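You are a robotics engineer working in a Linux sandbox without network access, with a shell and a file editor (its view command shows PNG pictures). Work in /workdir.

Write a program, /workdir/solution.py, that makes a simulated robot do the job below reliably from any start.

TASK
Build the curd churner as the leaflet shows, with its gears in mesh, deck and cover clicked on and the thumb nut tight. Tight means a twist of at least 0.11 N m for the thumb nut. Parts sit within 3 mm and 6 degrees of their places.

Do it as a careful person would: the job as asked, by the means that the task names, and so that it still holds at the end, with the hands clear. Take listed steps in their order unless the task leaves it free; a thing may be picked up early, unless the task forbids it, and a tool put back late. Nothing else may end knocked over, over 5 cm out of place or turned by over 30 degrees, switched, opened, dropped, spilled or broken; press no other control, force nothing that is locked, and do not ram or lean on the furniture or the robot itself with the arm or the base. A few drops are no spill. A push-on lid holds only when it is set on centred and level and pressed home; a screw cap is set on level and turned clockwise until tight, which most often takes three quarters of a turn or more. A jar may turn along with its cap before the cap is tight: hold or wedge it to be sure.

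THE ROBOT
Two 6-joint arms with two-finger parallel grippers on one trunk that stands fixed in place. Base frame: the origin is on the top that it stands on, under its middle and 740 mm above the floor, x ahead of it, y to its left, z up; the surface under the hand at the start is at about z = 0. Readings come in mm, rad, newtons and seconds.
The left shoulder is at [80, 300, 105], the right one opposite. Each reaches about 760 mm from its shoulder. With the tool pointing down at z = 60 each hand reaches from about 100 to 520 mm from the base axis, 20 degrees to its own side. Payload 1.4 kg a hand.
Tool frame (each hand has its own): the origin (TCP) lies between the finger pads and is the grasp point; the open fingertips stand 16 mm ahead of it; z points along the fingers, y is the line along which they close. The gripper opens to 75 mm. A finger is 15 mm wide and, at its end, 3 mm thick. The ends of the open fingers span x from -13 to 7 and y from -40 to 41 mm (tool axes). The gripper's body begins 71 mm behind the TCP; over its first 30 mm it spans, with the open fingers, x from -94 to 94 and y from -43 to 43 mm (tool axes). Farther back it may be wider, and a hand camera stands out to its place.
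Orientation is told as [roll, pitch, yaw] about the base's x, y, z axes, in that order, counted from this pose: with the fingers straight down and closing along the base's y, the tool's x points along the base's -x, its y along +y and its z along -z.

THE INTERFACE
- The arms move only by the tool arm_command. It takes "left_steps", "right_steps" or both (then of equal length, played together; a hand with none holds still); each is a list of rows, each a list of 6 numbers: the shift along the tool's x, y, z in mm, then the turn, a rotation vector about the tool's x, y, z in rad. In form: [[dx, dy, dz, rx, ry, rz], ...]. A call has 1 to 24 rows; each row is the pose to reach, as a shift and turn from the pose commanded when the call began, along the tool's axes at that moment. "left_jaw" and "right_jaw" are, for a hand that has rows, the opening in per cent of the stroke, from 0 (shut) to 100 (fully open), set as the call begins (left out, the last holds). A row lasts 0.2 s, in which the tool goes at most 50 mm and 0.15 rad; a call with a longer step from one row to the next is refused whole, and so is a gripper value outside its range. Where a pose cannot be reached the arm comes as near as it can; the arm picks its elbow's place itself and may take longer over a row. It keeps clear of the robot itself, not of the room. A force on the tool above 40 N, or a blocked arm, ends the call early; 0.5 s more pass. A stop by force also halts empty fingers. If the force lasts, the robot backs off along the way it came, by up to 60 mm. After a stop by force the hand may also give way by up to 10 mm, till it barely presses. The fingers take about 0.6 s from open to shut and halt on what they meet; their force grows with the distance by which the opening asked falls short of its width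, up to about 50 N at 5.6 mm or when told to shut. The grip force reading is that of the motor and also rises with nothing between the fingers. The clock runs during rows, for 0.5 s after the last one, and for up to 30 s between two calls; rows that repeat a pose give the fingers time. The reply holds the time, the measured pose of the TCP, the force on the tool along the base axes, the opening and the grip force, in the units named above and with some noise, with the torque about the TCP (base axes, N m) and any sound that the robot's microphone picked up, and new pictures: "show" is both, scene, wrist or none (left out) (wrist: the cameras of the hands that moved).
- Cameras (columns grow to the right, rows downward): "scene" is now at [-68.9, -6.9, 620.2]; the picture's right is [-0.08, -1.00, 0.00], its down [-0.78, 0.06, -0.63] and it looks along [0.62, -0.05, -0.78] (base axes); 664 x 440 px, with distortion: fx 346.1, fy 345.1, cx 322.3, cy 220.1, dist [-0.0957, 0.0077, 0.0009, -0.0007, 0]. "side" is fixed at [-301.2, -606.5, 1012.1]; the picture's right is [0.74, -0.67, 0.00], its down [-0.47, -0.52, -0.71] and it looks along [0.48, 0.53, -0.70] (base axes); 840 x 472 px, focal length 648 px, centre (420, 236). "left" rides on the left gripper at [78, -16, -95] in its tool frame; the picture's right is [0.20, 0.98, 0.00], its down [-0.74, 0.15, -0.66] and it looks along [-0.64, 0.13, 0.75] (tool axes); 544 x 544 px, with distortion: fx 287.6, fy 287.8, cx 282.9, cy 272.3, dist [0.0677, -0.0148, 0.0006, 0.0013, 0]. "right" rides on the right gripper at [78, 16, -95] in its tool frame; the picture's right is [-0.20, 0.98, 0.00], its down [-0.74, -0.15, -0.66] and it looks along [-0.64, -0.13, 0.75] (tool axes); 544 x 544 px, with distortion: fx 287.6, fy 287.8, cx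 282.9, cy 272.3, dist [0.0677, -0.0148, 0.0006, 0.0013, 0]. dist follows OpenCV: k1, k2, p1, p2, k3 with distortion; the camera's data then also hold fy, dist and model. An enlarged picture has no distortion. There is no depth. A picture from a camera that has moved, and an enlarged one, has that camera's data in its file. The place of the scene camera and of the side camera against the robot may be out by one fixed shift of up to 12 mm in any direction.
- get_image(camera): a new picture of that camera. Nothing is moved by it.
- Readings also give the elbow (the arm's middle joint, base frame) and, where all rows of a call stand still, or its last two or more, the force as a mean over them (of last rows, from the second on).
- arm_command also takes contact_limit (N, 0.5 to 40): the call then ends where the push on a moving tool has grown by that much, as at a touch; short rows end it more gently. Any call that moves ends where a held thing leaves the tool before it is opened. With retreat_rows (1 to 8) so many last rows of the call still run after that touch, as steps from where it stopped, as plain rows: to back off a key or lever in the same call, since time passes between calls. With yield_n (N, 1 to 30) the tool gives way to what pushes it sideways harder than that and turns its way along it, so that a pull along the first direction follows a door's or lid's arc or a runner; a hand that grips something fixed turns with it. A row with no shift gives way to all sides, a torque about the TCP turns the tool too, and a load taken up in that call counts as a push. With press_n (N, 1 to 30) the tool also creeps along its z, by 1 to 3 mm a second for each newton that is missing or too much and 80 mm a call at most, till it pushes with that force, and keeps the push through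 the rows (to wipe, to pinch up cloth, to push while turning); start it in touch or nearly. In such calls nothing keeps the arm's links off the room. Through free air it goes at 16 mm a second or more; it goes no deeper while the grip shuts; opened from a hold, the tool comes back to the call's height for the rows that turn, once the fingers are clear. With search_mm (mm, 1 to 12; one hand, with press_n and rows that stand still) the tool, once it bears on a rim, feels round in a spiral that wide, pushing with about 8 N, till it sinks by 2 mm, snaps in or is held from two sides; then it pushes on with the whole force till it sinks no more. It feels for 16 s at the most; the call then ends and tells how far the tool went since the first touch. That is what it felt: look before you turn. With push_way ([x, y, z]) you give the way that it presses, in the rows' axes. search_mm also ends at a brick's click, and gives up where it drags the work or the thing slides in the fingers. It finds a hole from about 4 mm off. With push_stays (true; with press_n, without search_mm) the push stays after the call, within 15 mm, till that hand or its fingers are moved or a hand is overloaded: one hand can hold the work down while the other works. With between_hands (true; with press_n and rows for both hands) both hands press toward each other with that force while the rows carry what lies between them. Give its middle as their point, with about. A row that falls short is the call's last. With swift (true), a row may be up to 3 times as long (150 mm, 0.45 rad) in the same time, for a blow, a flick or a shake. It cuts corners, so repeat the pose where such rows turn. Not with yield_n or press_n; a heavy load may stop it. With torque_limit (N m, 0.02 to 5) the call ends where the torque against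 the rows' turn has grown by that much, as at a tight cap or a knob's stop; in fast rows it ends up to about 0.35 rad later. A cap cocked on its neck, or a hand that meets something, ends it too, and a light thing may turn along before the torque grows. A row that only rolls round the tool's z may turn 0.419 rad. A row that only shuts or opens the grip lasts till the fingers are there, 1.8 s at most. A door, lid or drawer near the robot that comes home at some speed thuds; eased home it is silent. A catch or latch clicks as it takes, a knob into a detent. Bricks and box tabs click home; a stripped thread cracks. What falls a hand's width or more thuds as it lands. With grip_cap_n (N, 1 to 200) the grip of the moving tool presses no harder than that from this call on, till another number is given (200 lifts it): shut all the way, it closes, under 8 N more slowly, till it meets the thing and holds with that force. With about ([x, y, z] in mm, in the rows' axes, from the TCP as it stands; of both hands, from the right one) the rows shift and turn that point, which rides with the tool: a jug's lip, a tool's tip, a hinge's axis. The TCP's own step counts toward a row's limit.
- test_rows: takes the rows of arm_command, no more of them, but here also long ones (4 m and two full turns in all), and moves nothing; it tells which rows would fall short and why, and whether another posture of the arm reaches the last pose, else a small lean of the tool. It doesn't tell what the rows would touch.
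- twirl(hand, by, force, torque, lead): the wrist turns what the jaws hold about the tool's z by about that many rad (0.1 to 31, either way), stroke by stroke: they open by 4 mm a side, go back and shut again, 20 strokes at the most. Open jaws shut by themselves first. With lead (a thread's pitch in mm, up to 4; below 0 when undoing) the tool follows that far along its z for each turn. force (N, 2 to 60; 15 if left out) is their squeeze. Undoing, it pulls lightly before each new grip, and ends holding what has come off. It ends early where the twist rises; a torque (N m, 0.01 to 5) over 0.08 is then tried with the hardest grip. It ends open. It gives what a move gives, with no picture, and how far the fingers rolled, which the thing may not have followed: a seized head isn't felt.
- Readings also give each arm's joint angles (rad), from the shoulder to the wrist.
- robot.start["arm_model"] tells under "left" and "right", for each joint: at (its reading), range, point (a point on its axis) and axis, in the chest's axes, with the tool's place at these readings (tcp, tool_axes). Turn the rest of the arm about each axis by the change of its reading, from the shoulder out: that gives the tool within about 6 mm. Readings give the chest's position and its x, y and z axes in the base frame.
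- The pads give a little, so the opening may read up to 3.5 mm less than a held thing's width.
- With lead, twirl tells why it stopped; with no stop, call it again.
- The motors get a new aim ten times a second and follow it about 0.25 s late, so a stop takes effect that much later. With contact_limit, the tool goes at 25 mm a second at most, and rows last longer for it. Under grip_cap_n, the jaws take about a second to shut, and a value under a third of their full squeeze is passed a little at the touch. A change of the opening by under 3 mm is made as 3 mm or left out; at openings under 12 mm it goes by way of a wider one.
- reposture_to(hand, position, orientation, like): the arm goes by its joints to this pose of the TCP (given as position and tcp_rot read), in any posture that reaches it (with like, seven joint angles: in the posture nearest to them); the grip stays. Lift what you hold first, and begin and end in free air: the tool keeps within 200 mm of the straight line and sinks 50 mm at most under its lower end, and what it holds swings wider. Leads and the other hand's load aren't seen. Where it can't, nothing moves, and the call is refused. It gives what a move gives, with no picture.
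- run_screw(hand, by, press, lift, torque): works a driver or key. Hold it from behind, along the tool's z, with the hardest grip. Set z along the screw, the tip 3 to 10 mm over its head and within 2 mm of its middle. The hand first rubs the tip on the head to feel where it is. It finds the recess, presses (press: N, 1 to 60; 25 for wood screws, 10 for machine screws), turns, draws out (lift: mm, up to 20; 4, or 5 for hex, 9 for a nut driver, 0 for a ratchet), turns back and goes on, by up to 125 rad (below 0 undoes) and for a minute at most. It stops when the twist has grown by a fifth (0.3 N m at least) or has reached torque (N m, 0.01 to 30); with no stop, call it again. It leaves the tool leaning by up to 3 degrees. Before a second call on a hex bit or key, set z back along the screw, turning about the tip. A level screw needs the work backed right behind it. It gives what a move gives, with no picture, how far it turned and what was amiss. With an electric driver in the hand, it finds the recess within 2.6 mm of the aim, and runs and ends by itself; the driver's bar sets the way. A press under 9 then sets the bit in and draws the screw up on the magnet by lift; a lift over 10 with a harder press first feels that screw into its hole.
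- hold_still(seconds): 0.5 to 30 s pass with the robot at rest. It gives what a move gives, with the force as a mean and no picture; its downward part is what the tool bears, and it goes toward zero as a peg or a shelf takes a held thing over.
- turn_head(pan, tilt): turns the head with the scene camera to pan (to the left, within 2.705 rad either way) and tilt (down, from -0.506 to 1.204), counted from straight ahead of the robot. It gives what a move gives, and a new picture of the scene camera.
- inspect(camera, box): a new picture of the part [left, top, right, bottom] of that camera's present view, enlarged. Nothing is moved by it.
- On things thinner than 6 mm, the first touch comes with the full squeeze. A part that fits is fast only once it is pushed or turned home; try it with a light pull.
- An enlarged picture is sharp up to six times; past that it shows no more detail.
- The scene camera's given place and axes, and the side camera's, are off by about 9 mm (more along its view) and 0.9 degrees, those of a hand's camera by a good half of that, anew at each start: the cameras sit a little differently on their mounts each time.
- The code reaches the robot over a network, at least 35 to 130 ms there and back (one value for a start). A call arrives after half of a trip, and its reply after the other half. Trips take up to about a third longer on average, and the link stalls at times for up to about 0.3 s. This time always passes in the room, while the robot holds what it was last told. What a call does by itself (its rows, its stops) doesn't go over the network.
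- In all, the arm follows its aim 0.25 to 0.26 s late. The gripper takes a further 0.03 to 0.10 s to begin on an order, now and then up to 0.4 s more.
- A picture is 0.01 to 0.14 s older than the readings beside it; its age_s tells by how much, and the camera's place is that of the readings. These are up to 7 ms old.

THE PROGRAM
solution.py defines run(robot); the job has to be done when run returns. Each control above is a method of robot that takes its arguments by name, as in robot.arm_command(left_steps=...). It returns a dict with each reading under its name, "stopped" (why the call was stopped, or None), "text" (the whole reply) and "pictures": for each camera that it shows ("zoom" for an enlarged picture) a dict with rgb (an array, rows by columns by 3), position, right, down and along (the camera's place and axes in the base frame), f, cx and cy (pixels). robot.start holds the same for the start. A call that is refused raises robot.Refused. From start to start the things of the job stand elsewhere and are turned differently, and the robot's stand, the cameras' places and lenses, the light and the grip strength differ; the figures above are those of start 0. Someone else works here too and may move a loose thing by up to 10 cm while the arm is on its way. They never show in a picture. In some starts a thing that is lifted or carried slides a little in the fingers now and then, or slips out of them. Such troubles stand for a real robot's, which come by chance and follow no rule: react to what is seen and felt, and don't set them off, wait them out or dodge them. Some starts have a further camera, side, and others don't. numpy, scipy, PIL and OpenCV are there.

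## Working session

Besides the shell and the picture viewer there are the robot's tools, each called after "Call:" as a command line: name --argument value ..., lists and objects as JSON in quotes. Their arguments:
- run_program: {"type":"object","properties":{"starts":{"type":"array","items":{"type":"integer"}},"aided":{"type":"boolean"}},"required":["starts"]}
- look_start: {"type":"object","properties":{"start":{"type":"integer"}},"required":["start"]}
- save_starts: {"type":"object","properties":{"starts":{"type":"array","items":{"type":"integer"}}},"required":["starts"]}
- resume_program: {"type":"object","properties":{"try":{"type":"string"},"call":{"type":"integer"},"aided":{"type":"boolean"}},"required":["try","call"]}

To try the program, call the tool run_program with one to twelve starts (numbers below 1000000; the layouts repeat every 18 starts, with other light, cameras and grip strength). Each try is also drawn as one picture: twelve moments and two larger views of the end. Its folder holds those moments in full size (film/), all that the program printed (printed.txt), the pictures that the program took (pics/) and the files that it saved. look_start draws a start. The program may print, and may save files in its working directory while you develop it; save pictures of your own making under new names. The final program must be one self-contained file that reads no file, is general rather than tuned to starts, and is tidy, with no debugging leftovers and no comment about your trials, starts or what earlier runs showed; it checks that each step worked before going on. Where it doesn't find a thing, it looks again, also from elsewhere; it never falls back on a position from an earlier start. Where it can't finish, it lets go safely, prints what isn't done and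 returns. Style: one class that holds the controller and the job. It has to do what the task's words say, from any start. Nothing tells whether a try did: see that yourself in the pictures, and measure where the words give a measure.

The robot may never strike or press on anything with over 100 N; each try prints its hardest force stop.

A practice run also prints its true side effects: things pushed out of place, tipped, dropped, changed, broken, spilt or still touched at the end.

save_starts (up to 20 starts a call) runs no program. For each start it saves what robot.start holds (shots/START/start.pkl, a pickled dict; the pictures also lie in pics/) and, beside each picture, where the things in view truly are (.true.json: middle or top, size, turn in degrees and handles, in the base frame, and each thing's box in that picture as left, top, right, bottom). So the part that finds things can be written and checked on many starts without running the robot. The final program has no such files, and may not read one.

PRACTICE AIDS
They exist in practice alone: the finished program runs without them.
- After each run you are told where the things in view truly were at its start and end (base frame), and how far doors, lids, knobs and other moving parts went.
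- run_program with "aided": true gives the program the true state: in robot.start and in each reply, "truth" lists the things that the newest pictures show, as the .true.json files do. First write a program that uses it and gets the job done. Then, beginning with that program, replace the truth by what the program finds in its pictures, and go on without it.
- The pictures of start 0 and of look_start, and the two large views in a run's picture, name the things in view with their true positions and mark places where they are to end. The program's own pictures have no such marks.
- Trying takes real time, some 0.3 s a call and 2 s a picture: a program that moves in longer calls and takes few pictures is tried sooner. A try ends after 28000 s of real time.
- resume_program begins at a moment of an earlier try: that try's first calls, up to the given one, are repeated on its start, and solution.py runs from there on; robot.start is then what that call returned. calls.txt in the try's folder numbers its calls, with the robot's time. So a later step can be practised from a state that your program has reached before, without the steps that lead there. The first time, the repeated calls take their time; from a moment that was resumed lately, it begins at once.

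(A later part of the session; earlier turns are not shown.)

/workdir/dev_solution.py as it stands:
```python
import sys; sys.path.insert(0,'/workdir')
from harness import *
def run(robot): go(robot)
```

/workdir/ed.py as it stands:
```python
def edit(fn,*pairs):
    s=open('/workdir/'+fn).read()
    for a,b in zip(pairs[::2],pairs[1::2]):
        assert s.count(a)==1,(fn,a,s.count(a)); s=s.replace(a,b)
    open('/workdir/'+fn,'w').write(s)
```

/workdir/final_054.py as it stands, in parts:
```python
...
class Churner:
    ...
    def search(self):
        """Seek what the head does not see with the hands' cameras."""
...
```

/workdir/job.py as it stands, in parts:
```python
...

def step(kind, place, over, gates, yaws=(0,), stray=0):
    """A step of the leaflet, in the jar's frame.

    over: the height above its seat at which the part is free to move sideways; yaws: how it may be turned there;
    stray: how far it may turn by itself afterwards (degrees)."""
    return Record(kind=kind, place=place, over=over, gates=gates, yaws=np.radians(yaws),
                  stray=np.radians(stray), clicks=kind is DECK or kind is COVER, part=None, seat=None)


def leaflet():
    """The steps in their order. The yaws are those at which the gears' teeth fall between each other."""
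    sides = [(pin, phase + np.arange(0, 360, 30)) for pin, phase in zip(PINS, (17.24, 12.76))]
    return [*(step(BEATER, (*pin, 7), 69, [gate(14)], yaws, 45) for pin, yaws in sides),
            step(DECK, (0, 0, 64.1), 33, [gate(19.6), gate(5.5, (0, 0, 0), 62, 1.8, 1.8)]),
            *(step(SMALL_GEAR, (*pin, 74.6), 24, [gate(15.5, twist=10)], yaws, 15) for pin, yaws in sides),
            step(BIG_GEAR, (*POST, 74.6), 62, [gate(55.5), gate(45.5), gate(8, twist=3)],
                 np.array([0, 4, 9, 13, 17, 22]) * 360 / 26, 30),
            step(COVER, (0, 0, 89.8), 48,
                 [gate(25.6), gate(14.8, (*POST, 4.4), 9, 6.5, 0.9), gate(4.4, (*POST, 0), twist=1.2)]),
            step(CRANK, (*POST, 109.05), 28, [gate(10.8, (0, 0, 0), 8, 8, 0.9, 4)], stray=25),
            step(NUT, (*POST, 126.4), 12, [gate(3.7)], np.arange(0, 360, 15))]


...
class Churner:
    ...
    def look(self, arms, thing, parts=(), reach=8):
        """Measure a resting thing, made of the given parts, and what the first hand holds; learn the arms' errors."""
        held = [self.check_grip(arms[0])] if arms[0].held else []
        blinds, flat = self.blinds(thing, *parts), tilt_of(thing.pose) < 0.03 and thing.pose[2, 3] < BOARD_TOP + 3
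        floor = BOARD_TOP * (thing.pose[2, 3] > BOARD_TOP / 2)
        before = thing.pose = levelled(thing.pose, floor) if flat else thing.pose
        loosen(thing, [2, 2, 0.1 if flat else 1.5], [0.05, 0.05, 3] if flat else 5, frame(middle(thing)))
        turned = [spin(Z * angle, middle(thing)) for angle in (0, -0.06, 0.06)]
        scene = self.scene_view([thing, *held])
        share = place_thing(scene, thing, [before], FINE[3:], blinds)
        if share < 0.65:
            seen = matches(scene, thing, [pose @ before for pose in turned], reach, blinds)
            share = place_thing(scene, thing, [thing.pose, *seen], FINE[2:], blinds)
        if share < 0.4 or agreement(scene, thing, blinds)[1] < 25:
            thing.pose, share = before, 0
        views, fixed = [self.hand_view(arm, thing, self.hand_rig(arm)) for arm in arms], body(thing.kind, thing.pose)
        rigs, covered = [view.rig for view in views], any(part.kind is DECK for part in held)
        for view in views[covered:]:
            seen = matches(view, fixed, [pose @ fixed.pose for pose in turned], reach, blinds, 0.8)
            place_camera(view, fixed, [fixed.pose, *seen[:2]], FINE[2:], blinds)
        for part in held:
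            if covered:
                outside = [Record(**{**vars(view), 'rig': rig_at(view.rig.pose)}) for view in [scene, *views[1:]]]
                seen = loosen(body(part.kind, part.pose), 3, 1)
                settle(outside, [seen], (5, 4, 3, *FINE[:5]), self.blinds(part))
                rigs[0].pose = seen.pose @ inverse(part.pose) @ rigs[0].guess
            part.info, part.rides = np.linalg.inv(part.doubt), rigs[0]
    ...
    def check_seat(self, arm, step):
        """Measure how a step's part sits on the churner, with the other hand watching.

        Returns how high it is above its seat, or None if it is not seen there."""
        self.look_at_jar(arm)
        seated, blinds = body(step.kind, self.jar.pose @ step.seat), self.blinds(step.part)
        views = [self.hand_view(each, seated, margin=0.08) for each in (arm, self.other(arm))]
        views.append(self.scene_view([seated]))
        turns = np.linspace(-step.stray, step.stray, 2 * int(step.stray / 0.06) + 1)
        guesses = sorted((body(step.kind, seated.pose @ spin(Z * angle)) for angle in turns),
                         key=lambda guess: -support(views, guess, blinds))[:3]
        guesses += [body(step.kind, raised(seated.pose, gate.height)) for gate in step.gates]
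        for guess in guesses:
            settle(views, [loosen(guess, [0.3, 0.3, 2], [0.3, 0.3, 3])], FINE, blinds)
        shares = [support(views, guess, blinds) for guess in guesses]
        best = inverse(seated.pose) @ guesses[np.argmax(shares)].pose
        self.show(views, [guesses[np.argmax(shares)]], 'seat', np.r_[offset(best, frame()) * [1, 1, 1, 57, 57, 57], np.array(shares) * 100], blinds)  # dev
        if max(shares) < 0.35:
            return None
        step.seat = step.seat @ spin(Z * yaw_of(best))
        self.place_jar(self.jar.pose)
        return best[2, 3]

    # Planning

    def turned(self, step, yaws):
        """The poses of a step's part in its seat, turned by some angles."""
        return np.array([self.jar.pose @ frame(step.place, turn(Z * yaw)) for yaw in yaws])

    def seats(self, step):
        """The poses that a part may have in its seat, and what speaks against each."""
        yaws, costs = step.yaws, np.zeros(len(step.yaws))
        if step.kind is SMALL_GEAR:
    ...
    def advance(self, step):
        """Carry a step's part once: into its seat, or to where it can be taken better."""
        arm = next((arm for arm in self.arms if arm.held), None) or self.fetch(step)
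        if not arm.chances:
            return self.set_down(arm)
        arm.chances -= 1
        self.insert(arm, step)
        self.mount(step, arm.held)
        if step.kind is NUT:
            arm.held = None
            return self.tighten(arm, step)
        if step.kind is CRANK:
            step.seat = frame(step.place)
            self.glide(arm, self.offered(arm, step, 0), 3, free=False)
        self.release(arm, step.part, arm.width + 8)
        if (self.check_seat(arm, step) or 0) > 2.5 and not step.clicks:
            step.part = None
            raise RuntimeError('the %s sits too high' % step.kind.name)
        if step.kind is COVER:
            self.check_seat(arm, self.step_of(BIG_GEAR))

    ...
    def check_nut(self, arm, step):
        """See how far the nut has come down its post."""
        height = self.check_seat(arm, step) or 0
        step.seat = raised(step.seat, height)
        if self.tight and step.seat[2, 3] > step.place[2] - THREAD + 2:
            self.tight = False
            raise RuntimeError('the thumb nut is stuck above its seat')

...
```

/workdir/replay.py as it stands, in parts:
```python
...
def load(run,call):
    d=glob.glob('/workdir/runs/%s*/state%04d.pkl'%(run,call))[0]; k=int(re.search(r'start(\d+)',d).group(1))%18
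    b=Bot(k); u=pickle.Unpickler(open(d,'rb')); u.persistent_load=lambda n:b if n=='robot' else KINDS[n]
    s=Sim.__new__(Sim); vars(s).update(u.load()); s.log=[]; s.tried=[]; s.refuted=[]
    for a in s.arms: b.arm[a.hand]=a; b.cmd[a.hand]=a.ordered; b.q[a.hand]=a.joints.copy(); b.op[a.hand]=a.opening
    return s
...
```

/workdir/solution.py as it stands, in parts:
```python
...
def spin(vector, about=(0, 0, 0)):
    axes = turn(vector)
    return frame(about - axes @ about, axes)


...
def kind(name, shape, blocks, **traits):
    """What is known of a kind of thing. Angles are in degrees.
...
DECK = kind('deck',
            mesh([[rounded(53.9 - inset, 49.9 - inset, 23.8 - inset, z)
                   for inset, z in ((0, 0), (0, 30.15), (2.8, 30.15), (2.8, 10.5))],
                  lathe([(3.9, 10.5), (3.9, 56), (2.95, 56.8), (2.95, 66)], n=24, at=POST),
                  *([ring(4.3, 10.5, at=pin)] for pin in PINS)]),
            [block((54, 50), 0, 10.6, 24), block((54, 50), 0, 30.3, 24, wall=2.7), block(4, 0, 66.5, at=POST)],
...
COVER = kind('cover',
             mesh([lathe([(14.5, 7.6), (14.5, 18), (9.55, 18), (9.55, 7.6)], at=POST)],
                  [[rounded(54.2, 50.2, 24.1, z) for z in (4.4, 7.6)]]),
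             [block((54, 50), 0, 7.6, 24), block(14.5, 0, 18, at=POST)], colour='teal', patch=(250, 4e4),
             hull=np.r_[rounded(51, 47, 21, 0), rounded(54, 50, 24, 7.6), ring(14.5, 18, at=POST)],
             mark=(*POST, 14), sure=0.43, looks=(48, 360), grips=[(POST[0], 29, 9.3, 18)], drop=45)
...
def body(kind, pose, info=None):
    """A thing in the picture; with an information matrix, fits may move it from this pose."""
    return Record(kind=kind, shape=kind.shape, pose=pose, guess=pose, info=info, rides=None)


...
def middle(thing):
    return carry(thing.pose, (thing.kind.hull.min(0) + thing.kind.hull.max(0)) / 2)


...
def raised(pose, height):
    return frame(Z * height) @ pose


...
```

View /workdir/start0/pics/000_scene.png

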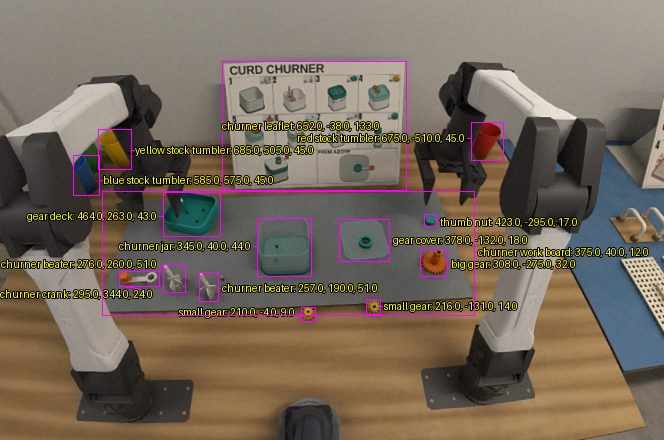

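```bash
cd /workdir; ls start0/pics; python - <<'E'
import json,glob
f=glob.glob('/workdir/shots/0/pics/*scene*.true.json')[0]
d=json.load(open(f)); print(type(d), list(d)[:10] if isinstance(d,dict) else len(d))
T=d if isinstance(d,list) else d.get('things')
for t in T:
    if 'jar' in t['name'] or 'board' in t['name'] or 'nut' in t['name']: print(t)
E
```

```text
000_left.json
000_left.png
000_right.json
000_right.png
000_scene.json
000_scene.png
000_side.json
000_side.png
<class 'dict'> ['time_s', 'things']
{'name': 'thumb nut', 'centre': [423.0, -295.0, 17.0], 'size': [26.0, 26.0, 15.0], 'yaw': -177.0, 'tilt': 0, 'foot_top_z': [9.0, 24.0], 'box': [424, 214, 436, 226]}
{'name': 'churner jar', 'centre': [345.0, 40.0, 44.0], 'size': [106.0, 98.0, 70.0], 'yaw': -90.0, 'tilt': 0, 'foot_top_z': [9.0, 79.0], 'box': [257, 218, 311, 276]}
{'name': 'churner work board', 'centre': [375.0, 40.0, 12.0], 'size': [760.0, 300.0, 23.0], 'yaw': -90.0, 'tilt': 0, 'foot_top_z': [0.0, 23.0], 'box': [102, 191, 474, 315]}
```

View /workdir/runs/054_start152/film.png

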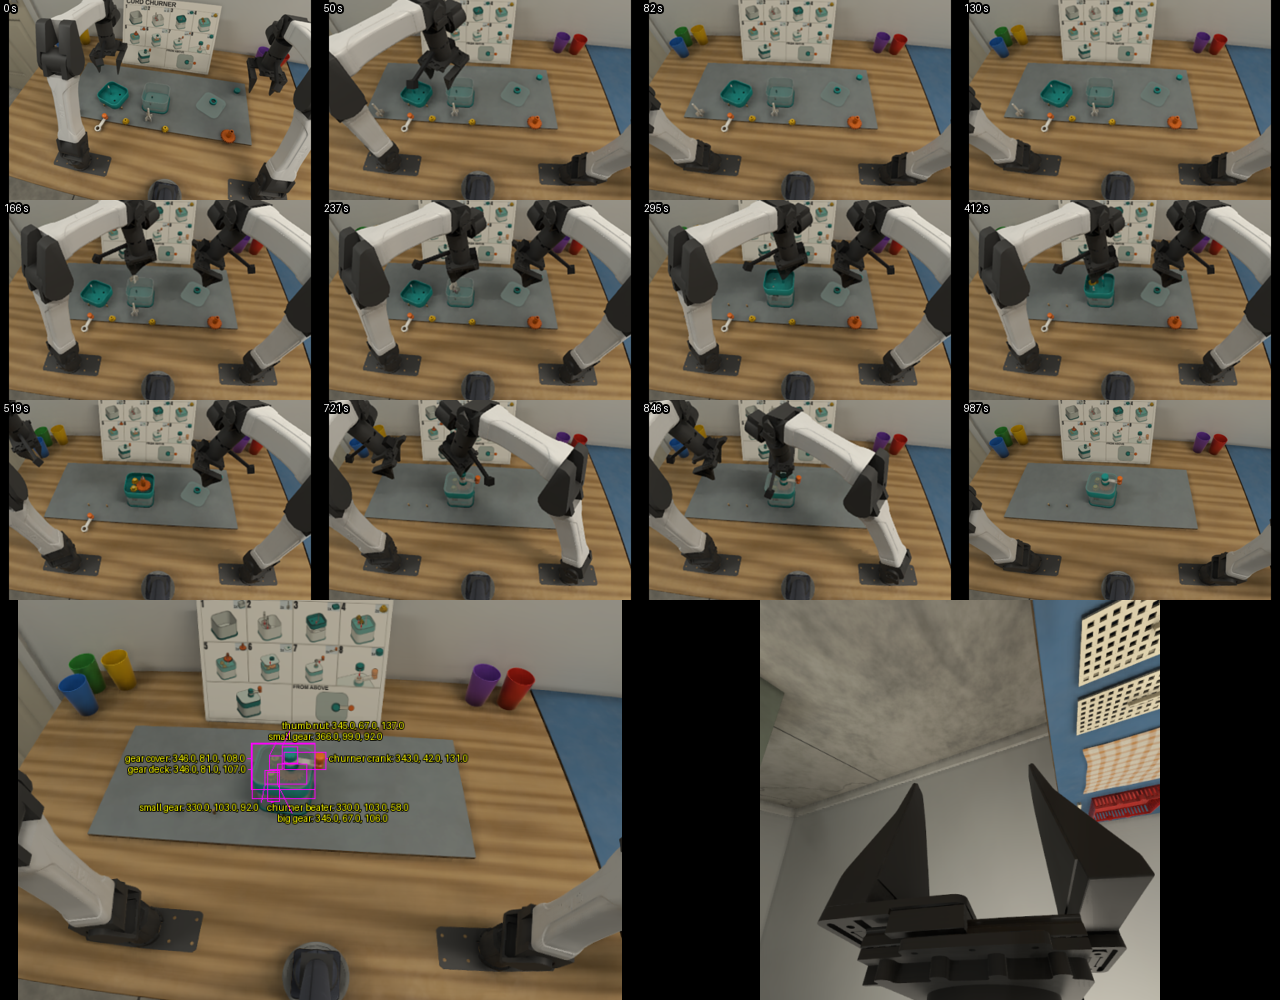

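```bash
cd /workdir
python - <<'E'
import re,glob,numpy as np,collections
S=collections.defaultdict(list);H=collections.defaultdict(list);T=[];F=[];N=[];G=collections.defaultdict(list);L=collections.defaultdict(list)
for f in glob.glob('runs/046*/log.txt')+glob.glob('runs/053*/log.txt'):
    tw=[];st=[]
    for l in open(f):
        m=re.search(r' seat ([a-z ]+?) \d.*\[(.*)\]',l)
        if m:
            v=list(map(float,m[2].split())); S[m[1]].append(max(v[6:])); H[m[1]].append(v[2])
        m=re.search(r' grip ([a-z ]+?) (\d+)/',l)
        if m: G[m[1]].append(int(m[2]))
        m=re.search(r' look ([a-z ]+?) ([\d/, ]+) \[',l)
        if m:
            v=np.array([list(map(int,x.split(',')[0].split('/'))) for x in m[2].split()]); L[m[1]].append(v[:,0]@v[:,1]/(v[:,1].sum()+15))
        m=re.search(r' twist (\S+)',l)
        if m: tw.append(float(m[1]))
        m=re.search(r' stroke (\S+) (\S+) (\S+) (\S+)',l)
        if m: st.append((float(m[1]),float(m[4])))
    st=np.array(st); T.append(tw[-1] if tw else st[-1,1]); F.append(np.median(st[:-1,1])); N.append(st[:,0].sum())
for k in S: print('%-11s seat share min %.0f p5 %.0f med %.0f n%d; height %.1f..%.1f | grip min %d | look'%(k,min(S[k]),np.percentile(S[k],5),np.median(S[k]),len(S[k]),min(H[k]),max(H[k]),min(G[k])),np.sort(L[k])[:8].round())
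print('jar',np.sort(L['jar'])[:8].round())
print('final twist',np.round(T,2)); print('free twist',np.round(F,2)); print('turns',np.round(N,1))
E
```

```text
beater      seat share min 59 p5 60 med 63 n48; height 0.1..0.4 | grip min 60 | look [ 6. 63. 64. 65. 66. 66. 67. 70.]
deck        seat share min 70 p5 71 med 74 n24; height -0.2..-0.0 | grip min 63 | look [10. 70. 70. 71. 71. 72. 72. 73.]
small gear  seat share min 74 p5 76 med 82 n48; height -0.6..-0.2 | grip min 84 | look [ 4.  4. 82. 82. 83. 83. 83. 84.]
big gear    seat share min 44 p5 47 med 64 n48; height -0.6..-0.2 | grip min 81 | look [ 3. 79. 81. 82. 82. 83. 83. 83.]
cover       seat share min 65 p5 65 med 70 n24; height 0.0..0.2 | grip min 47 | look [56. 61. 62. 63. 63. 63. 64. 64.]
crank       seat share min 38 p5 45 med 53 n70; height -2.3..0.8 | grip min 58 | look [45. 59. 64. 65. 66. 67. 69. 71.]
thumb nut   seat share min 71 p5 74 med 82 n108; height -0.2..0.4 | grip min 71 | look [38. 68. 70. 75. 76. 79. 80. 80.]
jar [53. 54. 55. 55. 56. 56. 56. 56.]
final twist [0.43 0.45 0.42 0.41 0.45 0.37 0.5  0.47 0.52 0.42 0.48 0.47 0.39 0.38
 0.4  0.5  0.38 0.45 0.43 0.4  0.43 0.41 0.52 0.45]
free twist [0.12 0.1  0.09 0.11 0.1  0.1  0.11 0.1  0.1  0.09 0.08 0.1  0.09 0.08
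 0.1  0.1  0.11 0.09 0.11 0.11 0.1  0.08 0.11 0.08]
turns [6. 6. 6. 6. 6. 6. 6. 6. 6. 6. 6. 6. 6. 6. 6. 6. 6. 6. 6. 6. 6. 6. 6. 6.]
```

```bash
cd /workdir && grep -h "seat crank" runs/053*/log.txt | sed 's/.*\[//;s/\]//' | awk '{printf "%s/%s ", $5, $3}'; echo; python - <<'E'
from ed import edit
edit('job.py',
'def step(kind, place, over, gates, yaws=(0,), stray=0):','def step(kind, place, over, gates, yaws=(0,), stray=0, droop=0):',
'''    stray: how far it may turn by itself afterwards (degrees)."""
    return Record(kind=kind, place=place, over=over, gates=gates, yaws=np.radians(yaws),
                  stray=np.radians(stray), clicks=kind is DECK or kind is COVER, part=None, seat=None)
''','''    stray, droop: how far it may turn by itself once it is let go, and how far its weight then tilts it (degrees)."""
    return Record(kind=kind, place=place, over=over, gates=gates, yaws=np.radians(yaws), stray=np.radians(stray),
                  droop=np.radians(droop), clicks=kind is DECK or kind is COVER, part=None, seat=None)
''',
'stray=25),','stray=25, droop=2.8),',
'''        guesses = sorted((body(step.kind, seated.pose @ spin(Z * angle)) for angle in turns),
''','''        guesses = sorted((body(step.kind, seated.pose @ spin(Z * angle) @ spin(Y * step.droop)) for angle in turns),
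''',
'''    # Planning
''','''    def confirm(self, arm, step):
        """See that a part which was let go sits in its seat. Returns how high it is above that."""
        height = self.check_seat(arm, step)
        if height is None or height > 2.5:
            step.part, self.tight = None, False
            raise RuntimeError('the %s is not seen in its seat' % step.kind.name)
        return height

    # Planning
''',
'''        if (self.check_seat(arm, step) or 0) > 2.5 and not step.clicks:
            step.part = None
            raise RuntimeError('the %s sits too high' % step.kind.name)
''','''        if step.clicks:
            self.check_seat(arm, step)
        else:
            self.confirm(arm, step)
''',
'''        height = self.check_seat(arm, step) or 0
        step.seat = raised(step.seat, height)
''','''        height = self.confirm(arm, step)
        step.seat = raised(step.seat, height)
''',
'''        turned = [spin(Z * angle, middle(thing)) for angle in (0, -0.06, 0.06)]''','''        turns = [spin(Z * angle, middle(thing)) for angle in (0, -0.06, 0.06)]''',
'[pose @ before for pose in turned]','[pose @ before for pose in turns]',
'[pose @ fixed.pose for pose in turned]','[pose @ fixed.pose for pose in turns]')
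E
python build.py; python sim.py 8 | cut -c1-100; cp dev_solution.py solution.py
```

```text
4.3/-0.6 2.9/-0.2 4.3/-0.1 2.8/-0.3 3.7/-1.0 2.8/-0.3 2.9/-0.2 3.6/0.3 2.9/-0.3 4.4/-0.3 2.8/-0.2 4.2/0.2 2.5/-0.3 3.5/-1.3 3.0/-0.2 2.8/-0.3 2.7/-2.0 2.9/-0.2 2.7/-2.3 2.6/-0.3 3.9/-0.7 2.8/-0.2 3.3/-1.7 2.8/-0.3 2.7/0.4 2.8/-0.2 
unused [] lines 2036
The churner is built and its thumb nut is tight.
8 bend 0.46 t820 calls 275 cpu 3/14 beater L 2.4 8.2 15 | beater L 2.2 8.2 10 | deck L 2.4 7.9 15 | 
```

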